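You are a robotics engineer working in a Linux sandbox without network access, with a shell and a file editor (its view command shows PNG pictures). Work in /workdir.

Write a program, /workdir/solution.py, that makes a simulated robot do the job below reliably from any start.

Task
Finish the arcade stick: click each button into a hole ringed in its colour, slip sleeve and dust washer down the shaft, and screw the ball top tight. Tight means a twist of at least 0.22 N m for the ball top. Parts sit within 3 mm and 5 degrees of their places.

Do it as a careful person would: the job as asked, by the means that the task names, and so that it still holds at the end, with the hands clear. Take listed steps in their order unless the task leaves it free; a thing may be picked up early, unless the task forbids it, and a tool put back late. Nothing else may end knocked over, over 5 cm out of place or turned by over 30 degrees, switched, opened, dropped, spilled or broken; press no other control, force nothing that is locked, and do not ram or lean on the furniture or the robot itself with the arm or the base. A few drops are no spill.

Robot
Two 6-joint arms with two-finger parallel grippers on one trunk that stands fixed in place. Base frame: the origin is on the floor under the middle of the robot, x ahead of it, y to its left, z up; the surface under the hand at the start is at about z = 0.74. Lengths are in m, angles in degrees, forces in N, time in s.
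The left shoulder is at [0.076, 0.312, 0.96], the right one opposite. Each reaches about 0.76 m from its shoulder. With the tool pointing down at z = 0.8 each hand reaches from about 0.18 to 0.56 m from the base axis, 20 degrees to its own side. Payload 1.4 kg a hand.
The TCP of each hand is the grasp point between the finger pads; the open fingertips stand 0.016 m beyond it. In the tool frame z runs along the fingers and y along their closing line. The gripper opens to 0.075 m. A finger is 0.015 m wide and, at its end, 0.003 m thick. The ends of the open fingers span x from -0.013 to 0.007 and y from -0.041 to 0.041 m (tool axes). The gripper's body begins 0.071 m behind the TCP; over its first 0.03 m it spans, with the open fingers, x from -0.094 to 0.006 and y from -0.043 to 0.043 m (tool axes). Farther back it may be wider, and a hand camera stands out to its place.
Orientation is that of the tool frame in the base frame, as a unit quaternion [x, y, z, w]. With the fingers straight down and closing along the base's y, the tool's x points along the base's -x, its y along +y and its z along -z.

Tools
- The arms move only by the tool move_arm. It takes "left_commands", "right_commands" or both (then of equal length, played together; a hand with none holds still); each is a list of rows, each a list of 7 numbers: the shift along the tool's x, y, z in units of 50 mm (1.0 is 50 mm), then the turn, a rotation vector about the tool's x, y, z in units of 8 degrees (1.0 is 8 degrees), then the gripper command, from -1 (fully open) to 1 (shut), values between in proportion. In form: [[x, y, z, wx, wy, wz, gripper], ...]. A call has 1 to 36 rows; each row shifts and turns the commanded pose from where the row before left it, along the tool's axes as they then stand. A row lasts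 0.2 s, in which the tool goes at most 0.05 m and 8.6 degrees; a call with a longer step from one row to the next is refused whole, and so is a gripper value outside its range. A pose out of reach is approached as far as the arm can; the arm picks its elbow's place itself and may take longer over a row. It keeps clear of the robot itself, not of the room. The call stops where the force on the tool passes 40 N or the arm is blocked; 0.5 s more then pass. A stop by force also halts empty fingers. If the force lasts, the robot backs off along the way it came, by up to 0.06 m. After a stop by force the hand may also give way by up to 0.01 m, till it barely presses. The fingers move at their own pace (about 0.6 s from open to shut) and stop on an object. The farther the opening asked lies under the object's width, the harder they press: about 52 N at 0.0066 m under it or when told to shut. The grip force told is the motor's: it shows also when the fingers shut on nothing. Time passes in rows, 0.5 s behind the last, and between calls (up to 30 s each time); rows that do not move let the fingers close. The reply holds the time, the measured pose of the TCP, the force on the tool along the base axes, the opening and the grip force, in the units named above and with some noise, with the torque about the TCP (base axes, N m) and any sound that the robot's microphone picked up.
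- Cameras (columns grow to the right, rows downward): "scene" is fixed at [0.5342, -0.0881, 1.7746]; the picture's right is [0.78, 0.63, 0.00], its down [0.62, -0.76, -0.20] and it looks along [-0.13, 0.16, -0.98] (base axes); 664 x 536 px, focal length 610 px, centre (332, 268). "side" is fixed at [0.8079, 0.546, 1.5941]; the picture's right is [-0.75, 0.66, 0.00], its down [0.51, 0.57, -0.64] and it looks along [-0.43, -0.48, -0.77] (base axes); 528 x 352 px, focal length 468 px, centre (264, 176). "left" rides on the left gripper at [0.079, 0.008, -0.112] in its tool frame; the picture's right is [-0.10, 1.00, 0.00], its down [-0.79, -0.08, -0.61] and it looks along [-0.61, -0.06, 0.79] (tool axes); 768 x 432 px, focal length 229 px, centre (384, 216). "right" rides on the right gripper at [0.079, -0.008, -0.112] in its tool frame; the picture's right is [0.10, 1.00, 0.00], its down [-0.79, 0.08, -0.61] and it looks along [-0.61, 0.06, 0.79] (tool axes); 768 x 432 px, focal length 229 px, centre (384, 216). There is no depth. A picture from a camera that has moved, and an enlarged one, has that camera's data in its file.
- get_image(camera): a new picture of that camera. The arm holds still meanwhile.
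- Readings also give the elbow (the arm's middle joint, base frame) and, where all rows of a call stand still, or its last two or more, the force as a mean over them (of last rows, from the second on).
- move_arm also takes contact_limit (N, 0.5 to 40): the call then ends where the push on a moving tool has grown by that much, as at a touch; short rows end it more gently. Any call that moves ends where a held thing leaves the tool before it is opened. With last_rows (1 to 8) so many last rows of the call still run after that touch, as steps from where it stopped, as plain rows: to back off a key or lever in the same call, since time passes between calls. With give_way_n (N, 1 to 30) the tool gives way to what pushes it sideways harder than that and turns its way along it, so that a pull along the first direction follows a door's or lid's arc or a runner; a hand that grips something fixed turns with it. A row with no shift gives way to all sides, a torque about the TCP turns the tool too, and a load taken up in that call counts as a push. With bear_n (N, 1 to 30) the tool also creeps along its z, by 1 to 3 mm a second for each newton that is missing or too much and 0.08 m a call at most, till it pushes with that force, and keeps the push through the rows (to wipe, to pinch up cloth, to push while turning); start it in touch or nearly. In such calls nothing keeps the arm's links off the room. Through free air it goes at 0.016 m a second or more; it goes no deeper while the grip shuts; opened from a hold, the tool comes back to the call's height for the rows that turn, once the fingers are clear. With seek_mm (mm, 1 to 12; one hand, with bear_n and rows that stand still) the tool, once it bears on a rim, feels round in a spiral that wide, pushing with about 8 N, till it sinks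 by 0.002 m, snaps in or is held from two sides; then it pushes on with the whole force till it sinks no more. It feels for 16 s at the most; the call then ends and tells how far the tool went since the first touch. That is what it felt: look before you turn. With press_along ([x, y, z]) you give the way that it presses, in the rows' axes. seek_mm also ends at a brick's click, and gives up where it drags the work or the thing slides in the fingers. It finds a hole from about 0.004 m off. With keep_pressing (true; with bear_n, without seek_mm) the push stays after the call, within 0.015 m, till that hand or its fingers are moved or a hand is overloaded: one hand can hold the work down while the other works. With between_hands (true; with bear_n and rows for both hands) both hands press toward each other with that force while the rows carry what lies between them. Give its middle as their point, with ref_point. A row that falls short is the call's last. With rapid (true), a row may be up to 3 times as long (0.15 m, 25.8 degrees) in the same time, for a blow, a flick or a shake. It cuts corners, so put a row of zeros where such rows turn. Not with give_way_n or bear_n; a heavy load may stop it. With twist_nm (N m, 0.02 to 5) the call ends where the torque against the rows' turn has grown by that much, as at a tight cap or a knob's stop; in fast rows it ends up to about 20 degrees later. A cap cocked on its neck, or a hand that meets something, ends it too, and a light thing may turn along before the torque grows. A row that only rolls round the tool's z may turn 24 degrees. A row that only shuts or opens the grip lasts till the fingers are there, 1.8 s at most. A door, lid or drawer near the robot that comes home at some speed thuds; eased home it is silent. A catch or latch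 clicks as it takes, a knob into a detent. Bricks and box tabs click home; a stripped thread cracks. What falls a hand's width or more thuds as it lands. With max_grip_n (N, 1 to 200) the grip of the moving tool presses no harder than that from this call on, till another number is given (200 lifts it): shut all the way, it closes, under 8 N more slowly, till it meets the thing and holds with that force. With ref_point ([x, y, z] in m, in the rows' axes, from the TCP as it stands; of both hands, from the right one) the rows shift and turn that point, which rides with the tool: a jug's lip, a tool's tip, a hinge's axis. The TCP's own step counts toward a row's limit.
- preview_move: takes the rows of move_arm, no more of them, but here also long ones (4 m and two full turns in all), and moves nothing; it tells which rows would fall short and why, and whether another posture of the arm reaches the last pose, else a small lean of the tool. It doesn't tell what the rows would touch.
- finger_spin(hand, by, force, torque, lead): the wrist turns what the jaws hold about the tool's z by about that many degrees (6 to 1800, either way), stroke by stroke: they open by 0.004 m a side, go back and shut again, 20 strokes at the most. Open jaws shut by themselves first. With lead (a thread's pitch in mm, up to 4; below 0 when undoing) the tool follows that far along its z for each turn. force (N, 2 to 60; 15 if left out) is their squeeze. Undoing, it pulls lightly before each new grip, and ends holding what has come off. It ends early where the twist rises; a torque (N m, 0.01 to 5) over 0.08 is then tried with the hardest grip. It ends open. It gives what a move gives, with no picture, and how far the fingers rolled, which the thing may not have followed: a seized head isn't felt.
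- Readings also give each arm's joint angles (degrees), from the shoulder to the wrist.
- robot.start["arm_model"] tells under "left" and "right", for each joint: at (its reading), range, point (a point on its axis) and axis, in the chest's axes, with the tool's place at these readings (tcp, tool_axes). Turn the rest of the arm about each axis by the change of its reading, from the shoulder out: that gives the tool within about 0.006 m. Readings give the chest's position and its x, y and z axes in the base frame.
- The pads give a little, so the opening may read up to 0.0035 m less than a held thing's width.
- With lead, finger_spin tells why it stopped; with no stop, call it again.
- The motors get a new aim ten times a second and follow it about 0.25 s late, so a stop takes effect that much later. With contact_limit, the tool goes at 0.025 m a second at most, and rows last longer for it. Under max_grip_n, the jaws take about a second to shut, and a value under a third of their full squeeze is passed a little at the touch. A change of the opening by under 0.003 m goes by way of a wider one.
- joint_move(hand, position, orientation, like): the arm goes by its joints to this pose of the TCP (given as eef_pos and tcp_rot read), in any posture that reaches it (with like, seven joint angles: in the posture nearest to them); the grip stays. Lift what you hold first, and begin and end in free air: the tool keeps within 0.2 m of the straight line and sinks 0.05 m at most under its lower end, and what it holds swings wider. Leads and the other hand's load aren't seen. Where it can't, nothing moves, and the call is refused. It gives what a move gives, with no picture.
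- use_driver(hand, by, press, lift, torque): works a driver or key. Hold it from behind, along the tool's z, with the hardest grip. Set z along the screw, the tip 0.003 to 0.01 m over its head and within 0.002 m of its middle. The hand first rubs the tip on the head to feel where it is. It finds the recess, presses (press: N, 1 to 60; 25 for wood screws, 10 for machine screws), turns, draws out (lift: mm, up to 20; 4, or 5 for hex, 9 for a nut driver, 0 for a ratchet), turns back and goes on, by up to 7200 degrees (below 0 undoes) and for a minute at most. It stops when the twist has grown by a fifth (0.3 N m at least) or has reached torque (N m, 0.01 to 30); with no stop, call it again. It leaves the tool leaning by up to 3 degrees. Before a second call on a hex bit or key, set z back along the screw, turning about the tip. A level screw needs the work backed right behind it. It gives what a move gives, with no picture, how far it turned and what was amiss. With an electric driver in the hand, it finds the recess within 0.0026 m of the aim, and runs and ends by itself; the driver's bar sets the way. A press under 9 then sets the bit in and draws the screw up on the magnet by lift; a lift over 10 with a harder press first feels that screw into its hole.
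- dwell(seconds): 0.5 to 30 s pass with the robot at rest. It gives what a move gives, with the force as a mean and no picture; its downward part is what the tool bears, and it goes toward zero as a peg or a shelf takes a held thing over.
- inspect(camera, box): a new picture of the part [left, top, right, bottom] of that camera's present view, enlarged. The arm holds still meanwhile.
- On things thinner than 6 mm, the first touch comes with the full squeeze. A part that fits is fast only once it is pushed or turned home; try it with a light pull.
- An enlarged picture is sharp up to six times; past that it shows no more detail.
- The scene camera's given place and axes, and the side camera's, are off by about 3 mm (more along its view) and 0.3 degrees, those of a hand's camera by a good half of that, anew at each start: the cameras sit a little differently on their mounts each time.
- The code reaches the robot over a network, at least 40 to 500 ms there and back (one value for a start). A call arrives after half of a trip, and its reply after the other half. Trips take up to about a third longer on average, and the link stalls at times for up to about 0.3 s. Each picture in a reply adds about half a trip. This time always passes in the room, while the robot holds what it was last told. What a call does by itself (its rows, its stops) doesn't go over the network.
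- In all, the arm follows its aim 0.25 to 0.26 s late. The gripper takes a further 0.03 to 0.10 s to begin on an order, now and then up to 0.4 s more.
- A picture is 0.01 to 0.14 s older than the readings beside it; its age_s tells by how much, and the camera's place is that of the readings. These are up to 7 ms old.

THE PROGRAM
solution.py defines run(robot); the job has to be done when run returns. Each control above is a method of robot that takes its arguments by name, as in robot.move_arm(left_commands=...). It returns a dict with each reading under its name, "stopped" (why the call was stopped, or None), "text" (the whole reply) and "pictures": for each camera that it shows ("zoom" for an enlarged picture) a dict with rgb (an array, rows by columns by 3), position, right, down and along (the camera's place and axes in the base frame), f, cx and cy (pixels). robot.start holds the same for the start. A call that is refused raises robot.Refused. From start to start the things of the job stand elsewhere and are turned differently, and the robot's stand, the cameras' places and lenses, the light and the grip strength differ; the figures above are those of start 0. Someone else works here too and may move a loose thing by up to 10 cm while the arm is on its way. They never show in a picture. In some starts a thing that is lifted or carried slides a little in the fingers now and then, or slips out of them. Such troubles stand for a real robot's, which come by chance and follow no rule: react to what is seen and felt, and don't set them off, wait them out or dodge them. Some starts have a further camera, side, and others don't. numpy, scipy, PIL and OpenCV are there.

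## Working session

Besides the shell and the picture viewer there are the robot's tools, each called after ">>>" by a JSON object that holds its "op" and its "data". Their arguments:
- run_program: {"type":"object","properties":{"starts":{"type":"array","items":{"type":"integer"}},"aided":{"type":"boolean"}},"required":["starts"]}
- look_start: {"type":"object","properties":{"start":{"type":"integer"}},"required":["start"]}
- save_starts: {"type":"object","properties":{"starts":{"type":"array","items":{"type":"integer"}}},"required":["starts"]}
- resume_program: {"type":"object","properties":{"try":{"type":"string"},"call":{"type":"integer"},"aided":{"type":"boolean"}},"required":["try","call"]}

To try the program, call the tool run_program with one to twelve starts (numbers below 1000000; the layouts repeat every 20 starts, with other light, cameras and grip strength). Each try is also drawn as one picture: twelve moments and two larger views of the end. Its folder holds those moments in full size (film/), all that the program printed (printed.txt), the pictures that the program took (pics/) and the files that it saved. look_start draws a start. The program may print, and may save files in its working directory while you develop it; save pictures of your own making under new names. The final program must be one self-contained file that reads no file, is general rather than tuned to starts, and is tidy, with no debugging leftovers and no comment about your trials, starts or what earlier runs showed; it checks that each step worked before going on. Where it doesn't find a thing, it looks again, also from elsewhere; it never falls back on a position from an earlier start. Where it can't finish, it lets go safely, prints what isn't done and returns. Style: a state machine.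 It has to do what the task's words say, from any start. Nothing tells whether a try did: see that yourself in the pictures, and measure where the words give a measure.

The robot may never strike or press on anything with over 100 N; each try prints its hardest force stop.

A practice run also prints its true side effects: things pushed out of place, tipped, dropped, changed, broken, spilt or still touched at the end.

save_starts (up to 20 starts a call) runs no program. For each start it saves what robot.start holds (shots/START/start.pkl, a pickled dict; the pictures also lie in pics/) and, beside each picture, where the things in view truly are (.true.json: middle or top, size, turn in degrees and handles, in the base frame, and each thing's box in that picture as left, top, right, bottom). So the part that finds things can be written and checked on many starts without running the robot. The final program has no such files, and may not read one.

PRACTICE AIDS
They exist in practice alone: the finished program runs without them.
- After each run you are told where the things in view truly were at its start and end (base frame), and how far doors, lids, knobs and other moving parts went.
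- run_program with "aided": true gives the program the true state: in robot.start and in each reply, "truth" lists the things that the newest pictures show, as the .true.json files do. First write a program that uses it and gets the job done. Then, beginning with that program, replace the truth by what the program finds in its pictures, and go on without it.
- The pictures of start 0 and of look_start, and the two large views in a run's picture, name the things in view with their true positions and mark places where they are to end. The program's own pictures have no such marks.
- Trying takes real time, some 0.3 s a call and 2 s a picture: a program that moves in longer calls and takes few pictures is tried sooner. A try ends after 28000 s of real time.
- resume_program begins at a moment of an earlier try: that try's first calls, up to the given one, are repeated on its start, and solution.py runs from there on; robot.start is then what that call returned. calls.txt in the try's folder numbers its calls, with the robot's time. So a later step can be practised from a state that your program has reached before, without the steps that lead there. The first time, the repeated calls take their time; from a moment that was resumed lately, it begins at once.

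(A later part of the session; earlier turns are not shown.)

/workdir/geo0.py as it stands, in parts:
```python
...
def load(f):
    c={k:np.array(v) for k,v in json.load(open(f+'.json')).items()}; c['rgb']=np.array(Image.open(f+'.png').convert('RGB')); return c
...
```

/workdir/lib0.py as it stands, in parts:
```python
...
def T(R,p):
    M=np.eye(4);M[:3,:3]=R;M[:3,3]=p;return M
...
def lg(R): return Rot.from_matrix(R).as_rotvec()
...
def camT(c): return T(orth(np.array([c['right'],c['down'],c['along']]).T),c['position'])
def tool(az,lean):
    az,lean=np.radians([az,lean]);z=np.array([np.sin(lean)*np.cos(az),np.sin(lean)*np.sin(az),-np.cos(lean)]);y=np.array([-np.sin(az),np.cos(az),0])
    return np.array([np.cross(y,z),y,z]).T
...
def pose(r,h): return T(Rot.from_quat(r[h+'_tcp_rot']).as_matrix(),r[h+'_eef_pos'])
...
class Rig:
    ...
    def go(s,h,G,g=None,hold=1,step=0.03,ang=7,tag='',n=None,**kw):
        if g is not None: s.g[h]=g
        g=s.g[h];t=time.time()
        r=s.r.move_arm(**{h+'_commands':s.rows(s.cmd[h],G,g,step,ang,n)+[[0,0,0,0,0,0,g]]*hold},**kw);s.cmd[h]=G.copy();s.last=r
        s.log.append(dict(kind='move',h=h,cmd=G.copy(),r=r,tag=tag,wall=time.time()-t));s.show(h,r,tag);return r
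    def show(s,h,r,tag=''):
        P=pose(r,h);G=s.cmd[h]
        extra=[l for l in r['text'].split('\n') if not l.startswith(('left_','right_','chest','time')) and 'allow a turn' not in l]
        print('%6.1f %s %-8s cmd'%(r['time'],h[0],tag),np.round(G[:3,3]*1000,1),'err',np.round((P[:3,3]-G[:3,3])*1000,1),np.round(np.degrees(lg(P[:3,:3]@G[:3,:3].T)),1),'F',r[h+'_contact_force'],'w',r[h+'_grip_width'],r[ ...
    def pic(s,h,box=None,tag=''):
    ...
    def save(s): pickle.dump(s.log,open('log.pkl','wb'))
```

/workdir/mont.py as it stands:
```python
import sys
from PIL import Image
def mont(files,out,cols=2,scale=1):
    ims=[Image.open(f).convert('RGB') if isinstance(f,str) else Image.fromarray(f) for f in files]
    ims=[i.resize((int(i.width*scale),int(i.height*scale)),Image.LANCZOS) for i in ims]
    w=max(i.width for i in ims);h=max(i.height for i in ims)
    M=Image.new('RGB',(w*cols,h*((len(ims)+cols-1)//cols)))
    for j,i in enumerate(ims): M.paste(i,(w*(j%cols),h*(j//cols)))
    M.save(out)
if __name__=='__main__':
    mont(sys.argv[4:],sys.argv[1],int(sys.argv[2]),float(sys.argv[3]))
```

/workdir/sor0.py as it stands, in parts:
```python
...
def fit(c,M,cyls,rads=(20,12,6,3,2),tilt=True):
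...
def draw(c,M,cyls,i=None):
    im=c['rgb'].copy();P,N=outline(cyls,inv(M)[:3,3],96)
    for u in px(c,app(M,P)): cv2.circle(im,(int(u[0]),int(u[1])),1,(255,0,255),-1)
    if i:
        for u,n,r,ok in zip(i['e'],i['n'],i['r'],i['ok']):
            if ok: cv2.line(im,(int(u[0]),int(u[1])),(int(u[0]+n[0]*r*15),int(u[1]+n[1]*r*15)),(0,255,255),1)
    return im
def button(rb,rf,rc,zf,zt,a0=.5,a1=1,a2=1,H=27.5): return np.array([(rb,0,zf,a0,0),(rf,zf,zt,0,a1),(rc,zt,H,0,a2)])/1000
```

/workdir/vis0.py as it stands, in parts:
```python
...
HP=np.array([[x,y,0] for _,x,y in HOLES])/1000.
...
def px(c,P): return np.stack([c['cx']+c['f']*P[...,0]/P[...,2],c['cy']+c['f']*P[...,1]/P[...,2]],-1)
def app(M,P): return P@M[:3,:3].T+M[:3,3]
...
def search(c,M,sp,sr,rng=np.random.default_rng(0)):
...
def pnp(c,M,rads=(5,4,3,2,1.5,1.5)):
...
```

View /tmp/b.png

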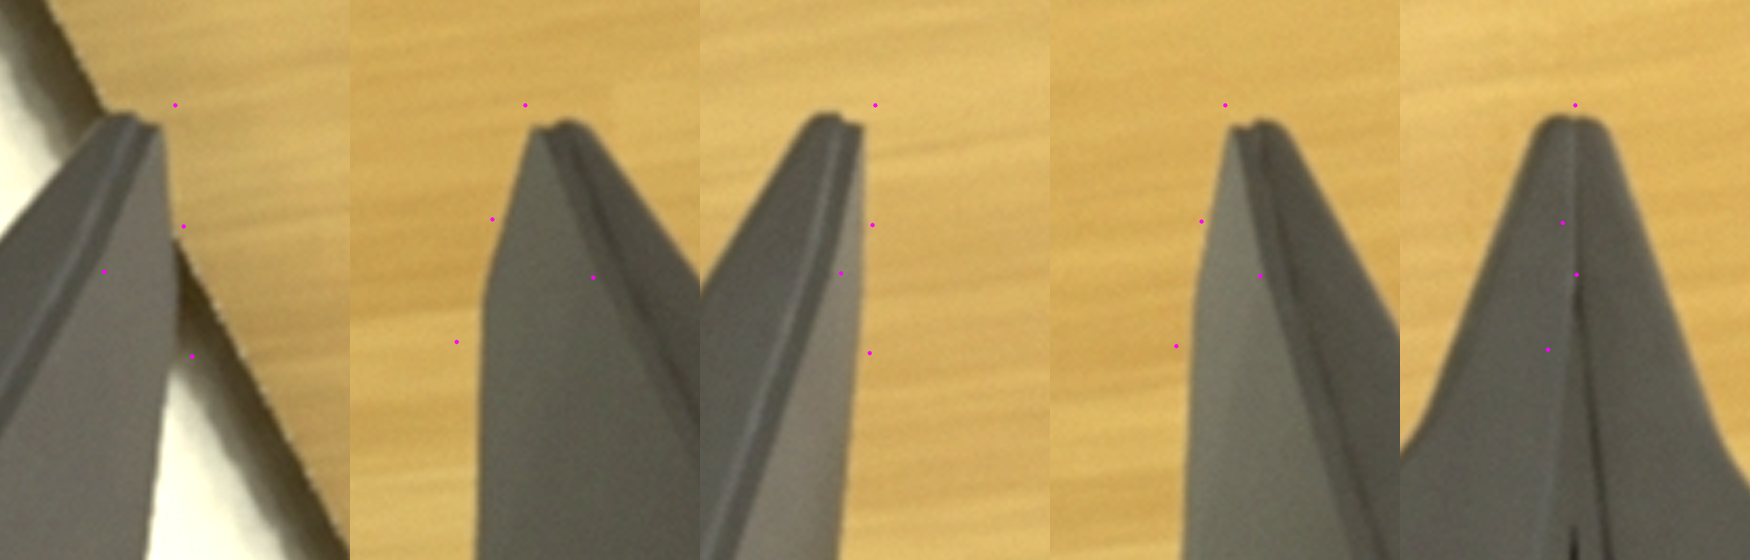

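```bash
cd /workdir; cat > exp0.py <<'EOF'
from sor0 import *
np.set_printoptions(suppress=True,linewidth=200)
BASE={'left':np.array([.06,.3]),'right':np.array([.06,-.3])}
def gcmd(w): return float(np.clip(1-2*w/.075,-1,1))
def tipfind(c,u0,rad):
    g=cv2.GaussianBlur(c['rgb'].astype('f4')[...,0],(0,0),1);u=u0.astype(int)
    x0,y0=max(u[0]-rad,0),max(u[1]-rad,0);W=cv2.resize(g[y0:u[1]+rad,x0:u[0]+rad],None,fx=4,fy=4,interpolation=cv2.INTER_CUBIC)
    th,_=cv2.threshold(W.clip(0,255).astype('u1'),0,255,cv2.THRESH_OTSU);n,lab,st,_=cv2.connectedComponentsWithStats((W<th).astype('u1'))
    k=np.bincount(lab[-1],minlength=n)[1:].argmax()+1;ys,xs=np.nonzero(lab==k);s=c['f']/.145*4
    top=ys.min();m=ys<top+.0012*s
    return np.array([x0+(xs[m].mean()+.5)/4,y0+top/4])
class X(Rig):
    def setup(s,C):
        s.C=C;s.D={h:np.eye(4) for h in BASE};s.cam={h:s.kin[h].cam.copy() for h in BASE};s.first={h:True for h in BASE}
    def W(s,h,off,lean,daz=0,at=(0,0,0)):
        p=app(s.C,np.array(off)/1000);d=p[:2]-BASE[h];R=tool(np.degrees(np.arctan2(d[1],d[0]))+daz,lean)
        return T(R,p-R@np.array(at)/1000)
    def calib(s,h):
        P=[]
        for w in(.075,.02):
            r=s.go(h,s.cmd[h],g=gcmd(w),hold=4);w=r[h+'_grip_width'];c=s.pic(h,[384-96,216-70,384+96,216+38],'tips');k=inv(s.kin[h].cam)
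            U=[tipfind(c,px(c,app(k,np.array([.007,sg*(w/2+.0012),.016]))),40) for sg in(-1,1)];P.append((w,U))
        from scipy.optimize import least_squares
        f=lambda x:np.concatenate([px(c,app(k,np.array([.007,sg*(w/2+x[3]),.016])+x[:3]))-u for w,U in P for sg,u in zip((-1,1),U)])
        o=least_squares(f,np.zeros(4),x_scale=1e-3);print('calib',h,np.round(o.x*1000,2),np.round(o.fun,2));s.cam[h]=T(np.eye(3),-o.x[:3])@s.kin[h].cam
    def true(s,h): return pose(s.last,h)@s.D[h]
    def look(s,h,tag='look'):
        c=s.pic(h,tag=tag);Tr=camT(c)@inv(s.kin[h].cam);M=inv(Tr@s.D[h]@s.cam[h])@s.C
        M0=M
        M,i=pnp(c,M)
        if s.first[h] or i['n']<250:
            M2,_=search(c,M0,*((.008,.05) if s.first[h] else (.003,.01)));M2,i2=pnp(c,M2)
            if i2['n']>i['n']: M,i=M2,i2
        if i['n']>150: s.D[h]=inv(Tr)@s.C@inv(M)@inv(s.cam[h]);s.first[h]=False
        else: M=M0
        s.M=M;s.c=c;s.log[-1]['M']=M;s.log[-1]['cam']=s.cam[h];s.n=i['n'];return Tr@s.D[h]
    def zoom(s,h,Q,hw,tag):
        c=s.c;u=px(c,Q);w=max(hw*c['f']/Q[2],36);a=16/9;u=np.clip(u,[w*a,w],[768-w*a,432-w])
        z=s.pic(h,[u[0]-w*a,u[1]-w,u[0]+w*a,u[1]+w],tag);s.log[-1]['M']=s.M;s.log[-1]['cam']=s.cam[h];return z
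    def togo(s,h,G,**k): return s.go(h,G@inv(s.D[h]),**k)
    def servo(s,h,G,tol=(.0007,.0012),n=8,gain=.8):
        for k in range(n):
            A=s.look(h);e=G[:3,3]-A[:3,3];w=lg(G[:3,:3]@A[:3,:3].T);print('   servo n',s.n,np.round(-e*1000,1),np.round(-np.degrees(w),1))
            if np.linalg.norm(e[:2])<tol[0] and abs(e[2])<tol[1] or k==n-1: return A
            c=s.cmd[h];s.go(h,T(rv(w*gain*(np.linalg.norm(w)>.015))@c[:3,:3],c[:3,3]+e*gain),hold=0,tag='nudge')
    def shift(s,h,d,**k):
        c=s.cmd[h].copy();c[:3,3]+=np.array(d)/1000;return s.go(h,c,**k)
    def raw(s,h,name,tag='',**k):
        r=getattr(s.r,name)(**k)
        if 'time' in r: s.last=r;s.show(h,r,tag)
        s.log.append(dict(kind='raw',r=r));return r
def case_of(robot):
    tr={t['name']:t for t in robot.start['truth']};case=np.array(tr['arcade stick case']['centre']);case[2]=0.798
    return T(rv([0,0,np.radians(tr['arcade stick case']['yaw']+90)]),case)
EOF
cat > solution.py <<'EOF'
import sys;sys.path.insert(0,'/workdir')
from exp0 import *
def run(robot):
    g=X(robot);g.setup(case_of(robot))
    try: main(g,robot)
    finally: g.save()
def main(g,robot):
    h='right';lean=20;at=(0,0,10)
    g.go('left',T(tool(30,10),[.3,.45,.98]))
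    g.go(h,g.W(h,[0,-130,100],20));g.calib(h);g.look(h)
    for src,k,off,mode in(((-66,-190),5,(0,0),'plain'),((-2,-190),0,(0,2),'plain'),((-66,-254),1,(2.5,0),'seek')):
        g.togo(h,g.W(h,[*src,30],lean,at=at),g=gcmd(.047),hold=0)
        g.togo(h,g.W(h,[*src,-8],lean,at=at),hold=0);g.servo(h,g.W(h,[*src,-8],lean,at=at),(.0015,.003))
        g.zoom(h,app(g.M,np.array([*src,-36])/1000),.026,'pre')
        g.shift(h,[0,0,-20],hold=0,step=.01);g.servo(h,g.W(h,[*src,-28],lean,at=at),(.001,.0012))
        g.go(h,g.cmd[h],g=1,hold=4,tag='grip');A=g.look(h);O=inv(A)@g.C@T(np.eye(3),[src[0]/1e3,src[1]/1e3,-.05])
        Q=app(inv(g.cam[h])@O,np.array([0,0,.014]));g.zoom(h,Q,.026,'gripped')
        g.shift(h,[0,0,65],hold=0,step=.02,tag='lift');g.look(h);z=g.zoom(h,Q,.026,'lifted')
        cy=button(14.7,16.6,11.8,20.2,23.5,2,1,.7,27.3);Mo,i=fit(z,inv(g.cam[h])@O,cy,(15,8,4,3,2),tilt=False);O2=g.cam[h]@Mo
        print('inhand',np.round(app(O,np.array([0,0,.022]))*1000,1),np.round(app(O2,np.array([0,0,.022]))*1000,1));g.log[-1]['fit']=draw(z,Mo,cy,i);O=O2
        def goal(z): 
            G=g.W(h,[HP[k,0]*1e3+off[0],HP[k,1]*1e3+off[1],z],lean,at=O[:3,3]*1000);return G
        g.togo(h,goal(16),hold=0);g.look(h);g.togo(h,goal(4),hold=0,step=.01);g.servo(h,goal(3),(.0006,.002));g.zoom(h,Q,.026,'above')
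        dn=[float(x) for x in g.cmd[h][:3,:3].T@[0,0,-1]]
        if mode=='plain':
            for j in range(4):
                g.shift(h,[0,0,-4],hold=0,step=.002,tag='down');A=g.look(h);print('   foot',np.round((inv(g.C)@A@O)[:3,3]*1000-HP[k]*1000,1),g.n)
        else:
            g.raw(h,'move_arm','seek',right_commands=[[0,0,0,0,0,0,1]]*3,bear_n=6,seek_mm=5,press_along=dn);A=g.look(h);print('   foot',np.round((inv(g.C)@A@O)[:3,3]*1000-HP[k]*1000,1),g.n)
            g.cmd[h]=pose(g.last,h)
        g.zoom(h,Q,.026,'in')
        g.go(h,g.cmd[h],g=gcmd(.039),hold=3,tag='open');g.look(h);g.zoom(h,Q,.026,'released')
        g.shift(h,[0,0,30],hold=0,step=.015,tag='up');g.go(h,g.cmd[h],g=1,hold=3)
        G=g.W(h,[HP[k,0]*1e3,HP[k,1]*1e3,24],lean,at=(7,0,16));g.togo(h,G,hold=0);g.servo(h,G,(.0015,.003));g.zoom(h,app(g.M,HP[k]),.03,'prepress')
        for j in range(8):
            r=g.shift(h,[0,0,-5],hold=0,step=.005,tag='press');A=g.look(h);print('   tip',np.round(app(inv(g.C)@A,np.array([.007,0,.016]))*1000-HP[k]*1000,1),g.n)
            if 'click' in r['text'] or r['stopped'] or np.linalg.norm(r[h+'_contact_force'])>28: break
        g.zoom(h,app(g.M,HP[k]),.03,'pressed')
        g.togo(h,g.W(h,[HP[k,0]*1e3,HP[k,1]*1e3,50],lean),hold=0,tag='up');g.look(h)
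    g.togo(h,g.W(h,[0,-130,100],20));g.go(h,T(tool(0,60),[.45,-.25,1.05]));g.go(h,T(tool(0,90),[.5,-.15,1.2]),g=-.3)
    for R in(tool(0,90),tool(0,90)@rv([0,0,np.pi/2])):
        g.go(h,T(R,[.5,-.15,1.2]));sc=robot.start['pictures']['scene'];u=px(sc,app(inv(camT(sc)),np.array([.49,-.15,1.2])));g.pic('scene',[u[0]-60,u[1]-48,u[0]+60,u[1]+48],'finger')
EOF
```

```text
(no output)
```

>>> {"op": "run_program", "data": {"starts": [8], "aided": true}}

```text
start 8: the program ran to its end; ended at 220 s after 223 calls; force stops 0; side effects: none; picture: runs/006_start8/film.png
truly, at the start (base frame, m): arcade stick case middle [0.426, -0.006, 0.79], turned -94.0 degrees; shaft sleeve middle [0.518, 0.193, 0.761], turned 86.0 degrees; dust washer middle [0.51, 0.243, 0.76], turned 86.0 degrees; red arcade button middle [0.411, -0.195, 0.762], turned 86.0 degrees; green arcade button middle [0.373, 0.188, 0.762], turned 86.0 degrees; yellow arcade button middle [0.343, -0.255, 0.762], turned 86.0 degrees; blue arcade button middle [0.442, 0.248, 0.762], turned 86.0 degrees; blue arcade button middle [0.347, -0.191, 0.762], turned 86.0 degrees; red arcade button middle [0.378, 0.252, 0.762], turned 86.0 degrees; green arcade button middle [0.437, 0.184, 0.762], turned 86.0 degrees; yellow arcade button middle [0.407, -0.259, 0.762], turned 86.0 degrees; white arcade button middle [0.473, -0.2, 0.762], turned 86.0 degrees; white arcade button middle [0.469, -0.264, 0.762], turned 86.0 degrees; ball top middle [0.486, 0.165, 0.764], turned 86.0 degrees; kit board middle [0.426, -0.006, 0.751], turned -94.0 degrees; frame bar middle [0.52, 0.669, 0.749], turned -180.0 degrees
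truly, at the end (base frame, m): arcade stick case middle [0.427, -0.006, 0.79], turned -94.0 degrees; shaft sleeve middle [0.518, 0.193, 0.761], turned 86.0 degrees; dust washer middle [0.51, 0.243, 0.76], turned 86.0 degrees; red arcade button middle [0.411, -0.195, 0.762], turned 86.0 degrees; green arcade button middle [0.374, 0.188, 0.762], turned 86.0 degrees; yellow arcade button middle [0.343, -0.255, 0.762], turned 86.0 degrees; blue arcade button middle [0.442, 0.248, 0.762], turned 86.0 degrees; blue arcade button middle [0.348, -0.191, 0.762], turned 86.0 degrees; red arcade button middle [0.378, 0.252, 0.762], turned 86.0 degrees; green arcade button middle [0.438, 0.184, 0.762], turned 86.0 degrees; yellow arcade button middle [0.407, -0.259, 0.762], turned 86.0 degrees; white arcade button middle [0.473, -0.2, 0.762], turned 86.0 degrees; white arcade button middle [0.469, -0.263, 0.762], turned 86.0 degrees; ball top middle [0.486, 0.165, 0.764], turned 86.0 degrees; red t-shirt middle [0.627, 0.453, 0.809], its own corners (two of the hem, then the upper outer ends) [[0.785, 0.494, 0.798], [0.783, 0.403, 0.8], [0.68, 0.352, 0.809], [0.684, 0.552, 0.808]], the middle of its top edge [0.807, 0.449, 0.785], 28% lying open; teal t-shirt middle [0.627, 0.453, 0.789], its own corners (two of the hem, then the upper outer ends) [[0.785, 0.494, 0.786], [0.783, 0.403, 0.787], [0.68, 0.352, 0.788], [0.684, 0.552, 0.788]], the middle of its top edge [0.81, 0.449, 0.781], 29% lying open
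 n 595 [2.4 1.2 1.7] [-0.2 -0.3  0.1]
 191.0 r nudge    cmd [431.4 -39.8 892.8] err [ -8.   -5.8 -21.6] [-3.1  3.  -0.4] F [2.4, 1.6, -0.3] w 0.0003 41.9 [35. 32. 88. 39. 91.  2.]  
   servo n 588 [0.9 0.2 0.5] [-0.3 -0.2  0.1]
 193.2 r press    cmd [431.4 -39.8 887.8] err [ -8.5  -5.8 -20.6] [-3.1  2.8 -0.3] F [1.6, 0.3, -0.4] w 0.0003 41.7 [35. 32. 89. 38. 91.  2.]  
   tip [ 0.7 -0.1 21.2] 595
 194.9 r press    cmd [431.4 -39.8 882.8] err [ -9.3  -6.7 -19.7] [-2.9  2.8 -0.4] F [-2.4, -0.2, -0.4] w 0.0003 41.7 [35. 32. 90. 37. 91.  2.]  
   tip [-0.2 -0.8 17. ] 595
 196.5 r press    cmd [431.4 -39.8 877.8] err [ -8.6  -6.2 -17.1] [-2.6  2.5 -0.2] F [0.1, 0.1, -0.8] w 0.0003 41.7 [35. 32. 91. 36. 91.  2.]  
   tip [ 0.8 -0.  14.9] 599
 198.2 r press    cmd [431.4 -39.8 872.8] err [ -8.3  -6.4 -15.5] [-2.6  2.4 -0.3] F [0.9, -0.5, -0.3] w 0.0003 41.3 [35. 32. 92. 35. 91.  2.]  
   tip [ 1.  -0.  11.7] 589
 199.8 r press    cmd [431.4 -39.8 867.8] err [ -8.2  -6.  -16.7] [-2.7  2.5 -0.2] F [-1.0, -0.9, 0.0] w 0.0003 41.2 [35. 33. 92. 34. 91.  2.]  
   tip [ 1.4 -0.6  5.8] 602
 201.5 r press    cmd [431.4 -39.8 862.8] err [ -8.4  -6.1 -16.1] [-2.7  2.3 -0.2] F [-0.4, 0.1, 0.3] w 0.0003 41.6 [35. 33. 93. 33. 91.  2.]  
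   tip [ 1.4 -0.6  1.3] 579
 203.2 r press    cmd [431.4 -39.8 857.8] err [ -8.9  -7.1 -16.9] [-2.7  2.5 -0.2] F [0.7, 0.5, 0.9] w 0.0003 41.8 [35. 33. 94. 32. 91.  2.]  
   tip [ 0.6 -1.3 -4.7] 597
 204.8 r press    cmd [431.4 -39.8 852.8] err [ -9.5  -6.8 -16.9] [-2.7  2.4 -0.3] F [-0.3, 0.1, 1.1] w 0.0003 41.6 [35. 34. 94. 31. 91.  2.]  
   tip [ 0.5 -1.4 -9.3] 598
 206.7 r up       cmd [422.  -45.8 878.5] err [ -9.4  -7.  -22.4] [-2.6  2.9  0.1] F [0.2, 0.3, -1.3] w 0.0003 41.6 [35. 34. 89. 41. 92.  2.]  
 208.9 r          cmd [ 395.5 -138.4  929.5] err [ -5.2  -1.9 -15.4] [-2.4  2.6 -0.2] F [1.3, 0.7, -0.2] w 0.0003 41.6 [ 26.  16. 101.  46.  92.   3.]  
 211.3 r          cmd [ 450. -250. 1050.] err [ -0.8   2.9 -11.6] [-2.7  3.1  0.1] F [1.0, -0.1, 0.2] w 0.0003 41.3 [ 12. -12. 118.  17. 101.   4.]  
 213.8 r          cmd [ 500. -150. 1200.] err [  5.1   9.1 -21.7] [-2.8  3.2 -0.2] F [-0.2, 0.1, -0.7] w 0.049 0.2 [ 30.  -5. 106.  -7. 120.  -1.]  
 214.9 r          cmd [ 500. -150. 1200.] err [  5.2   9.  -21.7] [-2.7  3.2 -0.1] F [-0.3, -1.6, -0.8] w 0.049 0.1 [ 30.  -5. 106.  -7. 120.  -1.]  
 219.0 r          cmd [ 500. -150. 1200.] err [  7.3   9.3 -18.9] [-2.8  2.8 -0.1] F [0.9, 0.9, 0.8] w 0.049 0.1 [ 22.  -9. 118. -16. 112.  88.]
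```

```bash
cd /workdir; sed -e 's/\[[-0-9. ]*\.\]//' -e 's/cmd \[[^]]*\]//' -e 's/  */ /g' runs/006_start8/printed.txt | cut -c1-330 | head -150
```

```text
 1.9 l cmd err [ 0.6 0.5 -0.7] [-0.1 0.2 0.1] F [1.5, 1.2, 0.1] w 0.0749 0.0 [-32. 3. 101. 66. 90. -2.] 
 3.9 r err [2.3 0.1 2.9] [ 0. -0.4 -0.3] F [0.1, -0.7, 0.5] w 0.0751 0.0 
 5.7 r err [ 2.2 -0. 2.8] [ 0. -0.4 -0.3] F [-0.3, 0.1, 0.6] w 0.0751 0.0 
 8.6 r err [1.1 0.3 0.5] [-0.1 -0.3 0.1] F [3.0, 0.8, 0.5] w 0.02 0.1 
calib right [-14.08 -0.59 36.7 7.06] [ 5.4 -36.06 1.25 11.67 -3.23 11.46 -3.48 13.65]
 11.5 r err [1.2 1.4 0. ] [-0.1 0.6 0.3] F [1.8, 0.8, -0.2] w 0.047 0.1 
 12.7 r err [0.4 1.4 1.9] [-0. -0.3 0.2] F [0.6, -0.2, 2.2] w 0.047 0.0 
 servo n 284 [0.6 0.8 4.7] [-0.2 -0.3 0.1]
 14.1 r nudge err [-0.4 1. 0.9] [-0. -0.1 0.1] F [0.1, 0.1, -0.3] w 0.047 0.0 
 servo n 255 [-1.6 0.2 -0.1] [-0.3 0. -0.1]
 15.6 r nudge err [-1.7 0.8 -0.1] [-0.2 0.3 0.2] F [-1.0, 0.4, 0.4] w 0.047 0.1 
 servo n 259 [-1.9 0.1 -1.6] [-0.3 0.3 -0.1]
 17.0 r nudge err [-0.8 0.3 0.1] [-0.1 -0.1 -0.1] F [-1.4, -0.3, -1.0] w 0.047 0.1 
 servo n 271 [ 1.3 -0.2 0. ] [-0.2 0.1 -0.2]
 19.3 r err [1.5 0.5 1.7] [ 0. -0.2 -0.1] F [-1.3, 0.3, 1.7] w 0.047 0.0 
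 servo n 211 [ 2.4 -0.7 2.3] [-0.4 -0.3 -0.4]
 21.1 r nudge err [ 1.3 -0.2 1. ] [-0. -0.1 0.1] F [-0.1, -0.2, 0.4] w 0.047 0.0 
 servo n 208 [ 0.9 -1.5 -0.2] [-0.4 -0. -0.3]
 23.0 r nudge err [ 1.7 -0.4 1.1] [-0. -0.1 0.1] F [-0.1, -1.2, -1.5] w 0.047 0.1 
 servo n 204 [ 0.6 -0.8 -0.7] [ 0. 0.1 -0.4]
 26.0 r grip err [ 0.9 -1.5 0.6] [-0. 0.1 -0.1] F [-0.3, 1.1, 0.5] w 0.0 36.5 
 28.5 r lift err [-0.1 -1.5 -1.3] [-0.2 0.3 0. ] F [-0.4, 0.5, -0.3] w 0.0 37.3 
inhand [-2.6 2.4 10.5] [1.3 2.7 3. ]
 31.4 r err [ 1.7 -1.9 1.4] [ 0.2 -0.3 -0.3] F [-1.4, -2.8, -0.4] w 0.0 36.9 
 32.8 r err [ 1.2 -0.7 3.4] [ 0.3 -0.2 -0. ] F [0.0, -0.1, 0.8] w 0.0 37.1 
 servo n 614 [ 1.5 -0.4 4.6] [ 0.3 -0.2 -0.1]
 34.3 r nudge err [ 1.4 -0.4 2.5] [ 0.1 -0.1 0.1] F [-0.7, -0.2, 0.4] w 0.0 37.0 
 servo n 617 [0.6 0.2 0.3] [ 0.3 -0.2 0.1]
 35.7 r nudge err [ 1.6 -0.8 2. ] [ 0.3 -0.1 0.1] F [0.3, 0.5, 0.9] w 0.0 37.2 
 servo n 609 [ 0.1 -0.2 -0.5] [ 0.3 -0.1 0.1]
 38.0 r down err [ 1.2 -0.5 3.2] [ 0.3 -0.2 0.1] F [0.4, 0.9, 0.3] w 0.0 37.2 
 foot [-0.2 0. -0.5] 607
 39.8 r down err [ 0.8 -0. 3.2] [ 0.3 -0.2 0.2] F [0.1, -0.3, 0.7] w 0.0 37.2 
 foot [-0.4 0.4 -4.2] 596
 41.7 r down err [ 0.7 -0.1 2.2] [ 0.2 -0.1 0.2] F [0.2, -0.8, -0.2] w 0.0 37.2 
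 foot [-0.5 0.4 -9.3] 599
 43.6 r down err [1.4 0.1 2.5] [ 0.3 -0.3 0.1] F [0.7, 0.5, 0.8] w 0.0 37.1 
 foot [ -0. 0.8 -12.8] 581
 46.4 r open err [1.3 0.1 2.4] [ 0.3 -0.3 0.1] F [-0.5, 0.3, 1.5] w 0.0389 0.1 
 48.7 r up err [-1.6 -2.3 -3.6] [-0.3 0.3 0.2] F [0.2, -0.4, -0.8] w 0.0389 0.1 
 50.5 r err [-0.8 -2.2 -2.1] [-0.3 0.3 0.2] F [-0.3, -1.8, -1.3] w 0.0 41.4 
 51.5 r err [ 0.7 -0.9 0.6] [-0.1 -0. 0.2] F [2.3, 2.8, 0.0] w 0.0 41.7 
 servo n 622 [ 1.2 -0.7 -0.1] [0.1 0. 0.2]
 53.5 r press err [1.3 0. 2.7] [0. 0. 0.2] F [-0.3, 0.3, -0.6] w 0.0 41.6 
 tip [ 1.8 0.6 21.5] 627
 55.2 r press err [1.1 0.6 2.1] [0.1 0.2 0.3] F [0.0, -0.4, 1.3] w 0.0 41.4 
 tip [ 1.1 0.8 15.5] 609
 56.9 r press err [0.8 0. 2.5] [0.1 0. 0.1] F [0.5, -0.7, 0.5] w 0.0 41.6 
 tip [ 1.1 0.8 11.4] 617
 58.5 r press err [ 0.7 -0.7 2.5] [0.1 0. 0.1] F [0.7, 0.0, 0.2] w 0.0 41.3 
 tip [0.6 0.4 6.6] 609
 60.2 r press err [1.2 0. 2.9] [0.1 0. 0.1] F [-0.3, -0.7, -0.3] w 0.0 41.4 
 tip [1.1 0.9 2. ] 604
 61.9 r press err [ 0.3 -1.1 2.1] [0.1 0. 0.1] F [1.3, 1.0, 0.8] w 0.0 41.8 
 tip [ 0.2 0.1 -3.8] 590
 63.5 r press err [ 0.3 -0.6 2.7] [0.1 0. 0.1] F [0.2, 0.1, 1.5] w 0.0 41.4 
 tip [ 0.5 0.3 -8.2] 578
 65.2 r press err [ 0.5 -0.6 2.3] [0.1 0. 0.1] F [-1.0, -0.6, 0.8] w 0.0 41.4 
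 tip [ 0.3 0.2 -13.6] 564
 67.2 r up err [-0.9 -0.3 -2.5] [-0.2 0.3 0.3] F [0.5, 0.5, -0.5] w 0.0 41.5 
 69.7 r err [ 0.4 -1.2 0.1] [0. 0.3 0. ] F [2.0, 1.1, -0.3] w 0.0469 0.2 
 70.9 r err [ 1.4 -1.5 2. ] [-0. -0.2 -0.1] F [2.2, 1.4, 1.0] w 0.0469 0.1 
 servo n 410 [ 3.2 -0.3 4.2] [ 0.3 -0.1 -0.1]
 72.3 r nudge err [-0.3 -1.7 1.2] [-0.1 0.1 -0.1] F [0.3, 0.2, 0.4] w 0.0469 0.1 
 servo n 402 [-0.9 -1.7 0.1] [ 0.1 0.1 -0. ]
 73.8 r nudge err [-1.4 -2.3 1.2] [-0.1 0.1 -0.1] F [-0.6, -0.7, 0.1] w 0.0469 0.1 
 servo n 392 [-1.3 -1.3 0.1] [ 0.2 0.2 -0.2]
 75.3 r nudge err [-0.6 -2.4 1.4] [ 0. 0.2 -0.1] F [-2.1, -2.3, 0.8] w 0.0469 0.2 
 servo n 399 [ 0.4 -0.2 -0. ] [ 0.2 0.1 -0.1]
 77.5 r err [ 1.4 -2.2 2.2] [ 0.1 -0.1 -0.1] F [-0.2, 1.1, 1.1] w 0.0469 0.1 
 servo n 362 [2.1 0.3 1.4] [ 0.3 -0. -0.2]
 79.0 r nudge err [ 1.2 -1.7 1.8] [ 0.1 -0.1 -0.1] F [0.5, -0.3, 0.8] w 0.0469 0.1 
 servo n 352 [ 0.8 -0.1 0. ] [ 0.3 -0. -0.1]
 81.4 r grip err [ 0.4 -2.4 0.6] [ 0.1 -0.1 -0.1] F [-0.1, 0.0, 0.0] w 0.0001 36.7 
 83.9 r lift err [-0.9 -2.2 -2.5] [0. 0.3 0. ] F [-0.2, -0.6, -0.7] w 0.0001 37.2 
inhand [-0.8 0.5 9.4] [-4.2 1.2 15.4]
 87.2 r err [ 0.4 -1.2 -0.5] [-0.1 -0. -0.4] F [-3.4, -3.5, -1.3] w 0.0001 37.5 
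 88.8 r err [ 0.7 -0.8 1.7] [-0.1 -0.1 -0.3] F [-0.3, -0.6, 1.1] w 0.0001 36.7 
 servo n 574 [ 1.3 -1.4 3.3] [-0. -0.3 -0.4]
 90.2 r nudge err [ 0.8 -2.1 2.8] [-0.1 -0. -0.2] F [-0.5, 0.1, 0.6] w 0.0001 37.1 
 servo n 571 [ 0.4 -1.3 1.5] [-0.2 -0.2 -0.3]
 91.7 r nudge err [ 0.6 -1.7 2. ] [-0.1 -0. -0.2] F [-2.2, -3.0, 1.1] w 0.0001 37.2 
 servo n 572 [-0.3 -0.3 -1.2] [-0.2 -0.2 -0.1]
 94.0 r down err [ 1.3 -1.5 3.4] [-0.1 -0.3 -0.2] F [-0.1, 1.1, 1.1] w 0.0001 37.2 
 foot [0.7 2.5 0.2] 577
 95.8 r down err [ 0.7 -1.5 2.4] [-0.1 -0. -0.2] F [-0.4, 0.8, 0.5] w 0.0001 37.7 
 foot [-0. 2.2 -5.1] 581
 97.7 r down err [ 0.3 -1.8 3.6] [-0.1 -0.2 -0.2] F [0.1, -0.1, 0.9] w 0.0001 36.8 
 foot [-0.2 2. -7.9] 575
 99.5 r down err [ 0.5 -1.8 3.7] [-0.1 -0.2 -0.2] F [-0.4, 0.1, 0.6] w 0.0001 36.5 
 foot [ -0.2 2.1 -11.6] 573
 102.2 r open err [-0.6 -2.5 1.4] [-0.1 -0. -0.2] F [0.0, 0.1, -0.2] w 0.039 0.1 
 104.6 r up err [-1.9 -3.2 -3.9] [-0.5 0.2 -0.2] F [-2.3, -1.6, -1.5] w 0.039 0.0 
 106.6 r err [-1.3 -3.4 -3.1] [-0.2 0.2 -0.1] F [0.5, -0.2, -0.8] w 0.0 41.5 
 107.6 r err [-2.4 -2.7 1.9] [-0. -0.2 0.1] F [-2.7, -1.6, 0.7] w 0.0 41.8 
 servo n 539 [-3.2 -1.2 1.5] [-0. -0.4 0.1]
 109.1 r nudge err [-1.5 -1.9 1.3] [ 0. -0.3 0.1] F [-3.4, -3.1, -0.9] w 0.0 41.5 
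 servo n 517 [0.1 1. 0.5] [-0. -0.5 0.1]
 111.2 r press err [-0.9 -0.3 4.5] [ 0.2 -0.4 0.1] F [-0.7, -1.2, 0.9] w 0.0 41.9 
 tip [ 1.9 2.3 22.5] 516
 112.8 r press err [-0.3 -0.6 4. ] [ 0.2 -0.4 0.1] F [-0.1, 0.4, -0.2] w 0.0 41.3 
 tip [ 1.5 2.1 16.9] 509
 114.5 r press err [-0.1 -0.9 4.4] [ 0.2 -0.5 -0. ] F [2.4, 2.3, 0.0] w 0.0 41.5 
 tip [ 1.2 1.2 11.8] 530
 116.1 r press err [-1.1 -1.6 4. ] [ 0.1 -0.4 -0. ] F [-0.7, 0.5, 0.0] w 0.0 41.9 
 tip [1.1 0.9 7. ] 544
 117.8 r press err [-0.5 -0.9 4.5] [ 0.1 -0.5 -0. ] F [-0.5, 0.0, 0.3] w 0.0 41.6 
 tip [2.1 1.4 2.7] 540
 119.4 r press err [-0.2 -1.5 3.9] [ 0.1 -0.4 -0. ] F [-3.9, -2.6, 0.9] w 0.0 42.0 
 tip [ 1.9 1.2 -2.9] 555
 121.1 r press err [-0.4 -1.1 4.3] [ 0.1 -0.5 -0. ] F [-0.3, 0.2, 0.7] w 0.0 41.7 
 tip [ 2. 1.2 -7. ] 555
 122.7 r press err [-1.1 -1.6 4.3] [ 0.1 -0.5 -0. ] F [0.3, -0.2, 1.0] w 0.0 41.1 
 tip [ 1.3 0.7 -12.4] 543
 124.8 r up err [-3.5 -1.9 -2.3] [-0.5 0.1 0.2] F [-1.3, -1.8, -2.3] w 0.0 42.0 
 127.9 r err [-1.1 -2.2 0.7] [-0.1 0.2 -0.3] F [1.9, 0.5, 0.4] w 0.0471 0.1 
 129.1 r err [-1.9 -1.5 3. ] [-0.1 -0.2 0.1] F [-0.8, -0.1, 1.2] w 0.0471 0.1 
 servo n 316 [-1.6 -1.6 6.7] [ 0.2 -0.2 -0.2]
 130.5 r nudge err [-1.9 -2.4 2.9] [-0.2 -0.1 0.1] F [-2.0, -0.8, 0.8] w 0.0471 0.0 
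 servo n 332 [ 0.8 -0.9 1.4] [ 0.2 -0.1 0. ]
 132.8 r err [-0.7 -2.1 3.4] [-0. -0.1 -0.1] F [-0.8, -0.4, 1.8] w 0.0471 0.1 
 servo n 307 [-0. -2.4 2.9] [ 0.2 -0.1 -0.2]
 134.3 r nudge err [-0.3 -3.1 2.5] [-0. -0.1 -0. ] F [-0.6, 0.7, 0.7] w 0.0471 0.0 
 servo n 315 [ 0.7 -1.9 0.6] [ 0.1 -0.1 0. ]
 135.7 r nudge err [-0.7 -3. 2.6] [0.1 0. 0.1] F [-0.1, -0.9, 0.5] w 0.0471 0.0 
 servo n 309 [-2.4 -2. 1.8] [-0.1 -0.1 -0.1]
 137.2 r nudge err [-2.6 -2.8 1.8] [0. 0.3 0.1] F [-0.2, -0.6, 0.5] w 0.0471 0.1 
 servo n 301 [-2.6 -0.2 -0.8] [-0.1 0.2 -0.1]
 138.6 r nudge err [-2.9 -3.6 1.4] [-0. 0.2 -0.1] F [-0.5, 0.4, -1.7] w 0.0471 0.0 
 servo n 286 [ 2.1 2.3 -2.6] [0.3 0.1 0.2]
 140.1 r nudge err [-1.2 -2.3 0.5] [ 0.1 0.1 -0. ] F [0.8, 0.4, -0.4] w 0.0471 0.1 
 servo n 307 [ 0.8 1.9 -1.4] [0.5 0.6 0.1]
 141.5 r nudge err [-0.5 -1.3 0.8] F [1.2, 0.6, 0.2] w 0.0471 0.1 [ 11. 5. 143. 12. 91. 3.] 
 servo n 299 [1.2 1. 0.4] [ 0.2 -0.1 0.3]
 143.0 r nudge err [-1.4 -1.2 0.4] [-0. 0.1 -0. ] F [2.9, 0.8, -0.9] w 0.0471 0.0 
 servo n 279 [-1.2 1.1 -1.3] [0.2 0.1 0. ]
 145.6 r grip err [-2.4 -1.5 0.5] [-0.1 0.4 -0. ] F [-0.3, 0.6, -0.5] w 0.0002 41.5 
 148.1 r lift err [-2.2 -1.8 -2.1] [-0.2 0.5 -0.1] F [0.4, 0.4, -1.9] w 0.0002 41.8 
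inhand [-0. -1.2 8.9] [-1.3 -1.7 10.8]
 151.4 r err [-3.1 -2.6 1. ] [-0.1 -0.2 -0.2] F [-1.9, -2.9, -0.6] w 0.0002 41.3 
 152.9 r err [-1. -2.3 3.4] [ 0.2 -0.3 -0.2] F [-1.0, -0.3, -1.1] w 0.0002 41.6 
 servo n 614 [-0.6 -2.6 5.1] [ 0.1 -0.4 -0.3]
 154.3 r nudge err [-1.3 -2.9 2.9] [ 0.1 -0.2 -0.1] F [-0.3, -1.3, 0.1] w 0.0002 41.4 
 servo n 601 [-0.6 -1.2 0.2] [ 0. -0.3 -0.2]
 155.8 r nudge err [-2. -3.7 2.2] [-0. -0.1 -0.1] F [-0.1, -0.5, 0.0] w 0.0002 41.6 
 servo n 601 [-0.8 -1.3 -0.7] [-0.1 -0.2 -0.1]
 157.2 r nudge err [-2.4 -3.8 1.5] [ 0. -0.3 0. ] F [-1.5, -1.5, 0.5] w 0.0002 41.8 
 servo n 600 [-0.3 -0.2 -0.8] [-0. -0.2 -0.1]
 178.9 r seek err [ -2. -3.1 -46.2] [ 2.5 -2.7 0.2] F [-0.2, -0.9, 7.8] w 0.0002 41.6 ['the right tool went since the first touch: [-0.0002, -0.0004, 0.0]']
 foot [ 4.8 3.2 -42. ] 590
```

```bash
cd /workdir; python3 -c "
import pickle,numpy as np
L=pickle.load(open('runs/006_start8/log.pkl','rb'))
from mont import mont
mont([e['c']['rgb'] for e in L if e['kind']=='pic' and e['tag'] in('tips','finger')],'/tmp/a.png',2,1)
"
```

```text
(no output)
```

View /tmp/a.png

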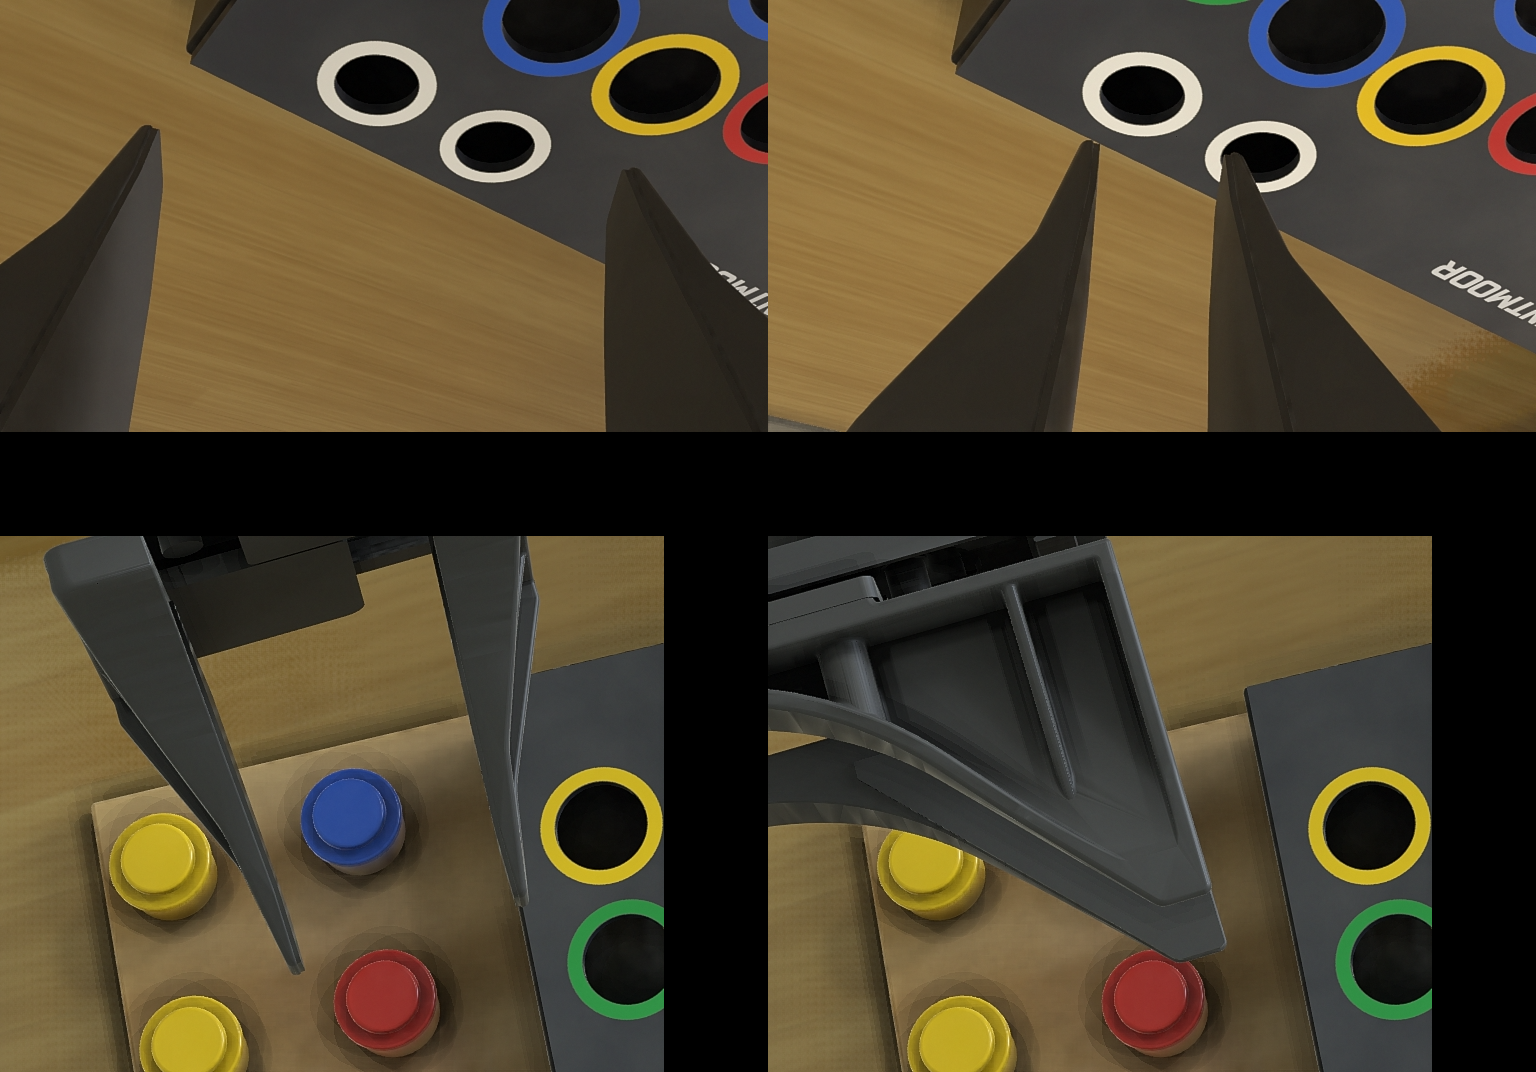

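```bash
cd /workdir; python3 - <<'EOF'
s=open('exp0.py').read()
s=s.replace("np.round(o.fun,2));","np.round(o.fun,2));assert abs(o.x).max()<.009;")
s=s.replace("""print('%6.1f""","""print('%6.1f""")
open('exp0.py','w').write(s)
s=open('lib0.py').read()
a=s.index("        print('%6.1f %s");b=s.index("    def pic")
s=s[:a]+"        f=lambda v:'('+' '.join('%.1f'%x for x in v)+')'\n        print('%.0f %s %s'%(r['time'],h[0],tag),'err',f((P[:3,3]-G[:3,3])*1000),'%.1f'%np.degrees(np.linalg.norm(lg(P[:3,:3]@G[:3,:3].T))),'F',f(r[h+'_contact_force']),'w %.1f'%(r[h+'_grip_width']*1000),r[h+'_finger_force'],r['stopped'] or '',extra or '')\n"+s[b:]
open('lib0.py','w').write(s)
s=open('solution.py').read()
s=s.replace("g.go(h,g.W(h,[0,-130,100],20));g.calib(h);g.look(h)","g.go(h,g.W(h,[60,-200,110],25));g.calib(h);g.go(h,g.W(h,[0,-130,100],20));g.look(h)")
s=s[:s.index("    g.togo(h,g.W(h,[0,-130,100],20));g.go(h,T(tool(0,60)")]
s=s.replace("        g.shift(h,[0,0,65]","        assert g.last[h+'_grip_width']>.02\n        g.shift(h,[0,0,65]")
s+="    g.togo(h,g.W(h,[0,-130,100],20))\n    print('\\n'*3000)\n"
open('solution.py','w').write(s)
EOF
```

```text
(no output)
```

>>> {"op": "run_program", "data": {"starts": [8], "aided": true}}

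```text
start 8: the program ran to its end; ended at 229 s after 236 calls; force stops 0; side effects: none; picture: runs/007_start8/film.png
truly, at the start (base frame, m): arcade stick case middle [0.426, -0.006, 0.79], turned -94.0 degrees; shaft sleeve middle [0.518, 0.193, 0.761], turned 86.0 degrees; dust washer middle [0.51, 0.243, 0.76], turned 86.0 degrees; red arcade button middle [0.411, -0.195, 0.762], turned 86.0 degrees; green arcade button middle [0.373, 0.188, 0.762], turned 86.0 degrees; yellow arcade button middle [0.343, -0.255, 0.762], turned 86.0 degrees; blue arcade button middle [0.442, 0.248, 0.762], turned 86.0 degrees; blue arcade button middle [0.347, -0.191, 0.762], turned 86.0 degrees; red arcade button middle [0.378, 0.252, 0.762], turned 86.0 degrees; green arcade button middle [0.437, 0.184, 0.762], turned 86.0 degrees; yellow arcade button middle [0.407, -0.259, 0.762], turned 86.0 degrees; white arcade button middle [0.473, -0.2, 0.762], turned 86.0 degrees; white arcade button middle [0.469, -0.264, 0.762], turned 86.0 degrees; ball top middle [0.486, 0.165, 0.764], turned 86.0 degrees; kit board middle [0.426, -0.006, 0.751], turned -94.0 degrees; frame bar middle [0.52, 0.669, 0.749], turned -180.0 degrees
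truly, at the end (base frame, m): arcade stick case middle [0.445, 0.032, 0.79], turned -93.0 degrees; shaft sleeve middle [0.533, 0.231, 0.761], turned 87.0 degrees; dust washer middle [0.524, 0.281, 0.76], turned 87.0 degrees; red arcade button middle [0.465, 0.003, 0.806], turned 72.0 degrees; green arcade button middle [0.388, 0.223, 0.762], turned 87.0 degrees; yellow arcade button middle [0.437, -0.014, 0.814], turned 173.0 degrees; blue arcade button middle [0.456, 0.284, 0.762], turned 87.0 degrees; blue arcade button middle [0.416, 0.005, 0.792], turned 102.0 degrees; red arcade button middle [0.392, 0.287, 0.762], turned 87.0 degrees; green arcade button middle [0.452, 0.22, 0.762], turned 87.0 degrees; yellow arcade button middle [0.429, -0.224, 0.762], turned 87.0 degrees; white arcade button middle [0.495, -0.163, 0.762], turned 87.0 degrees; white arcade button middle [0.491, -0.227, 0.762], turned 87.0 degrees; ball top middle [0.502, 0.203, 0.764], turned 87.0 degrees; kit board middle [0.445, 0.031, 0.751], turned -93.0 degrees; red t-shirt middle [0.627, 0.453, 0.809], its own corners (two of the hem, then the upper outer ends) [[0.785, 0.494, 0.798], [0.783, 0.403, 0.8], [0.68, 0.352, 0.809], [0.684, 0.552, 0.808]], the middle of its top edge [0.807, 0.449, 0.785], 28% lying open
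```

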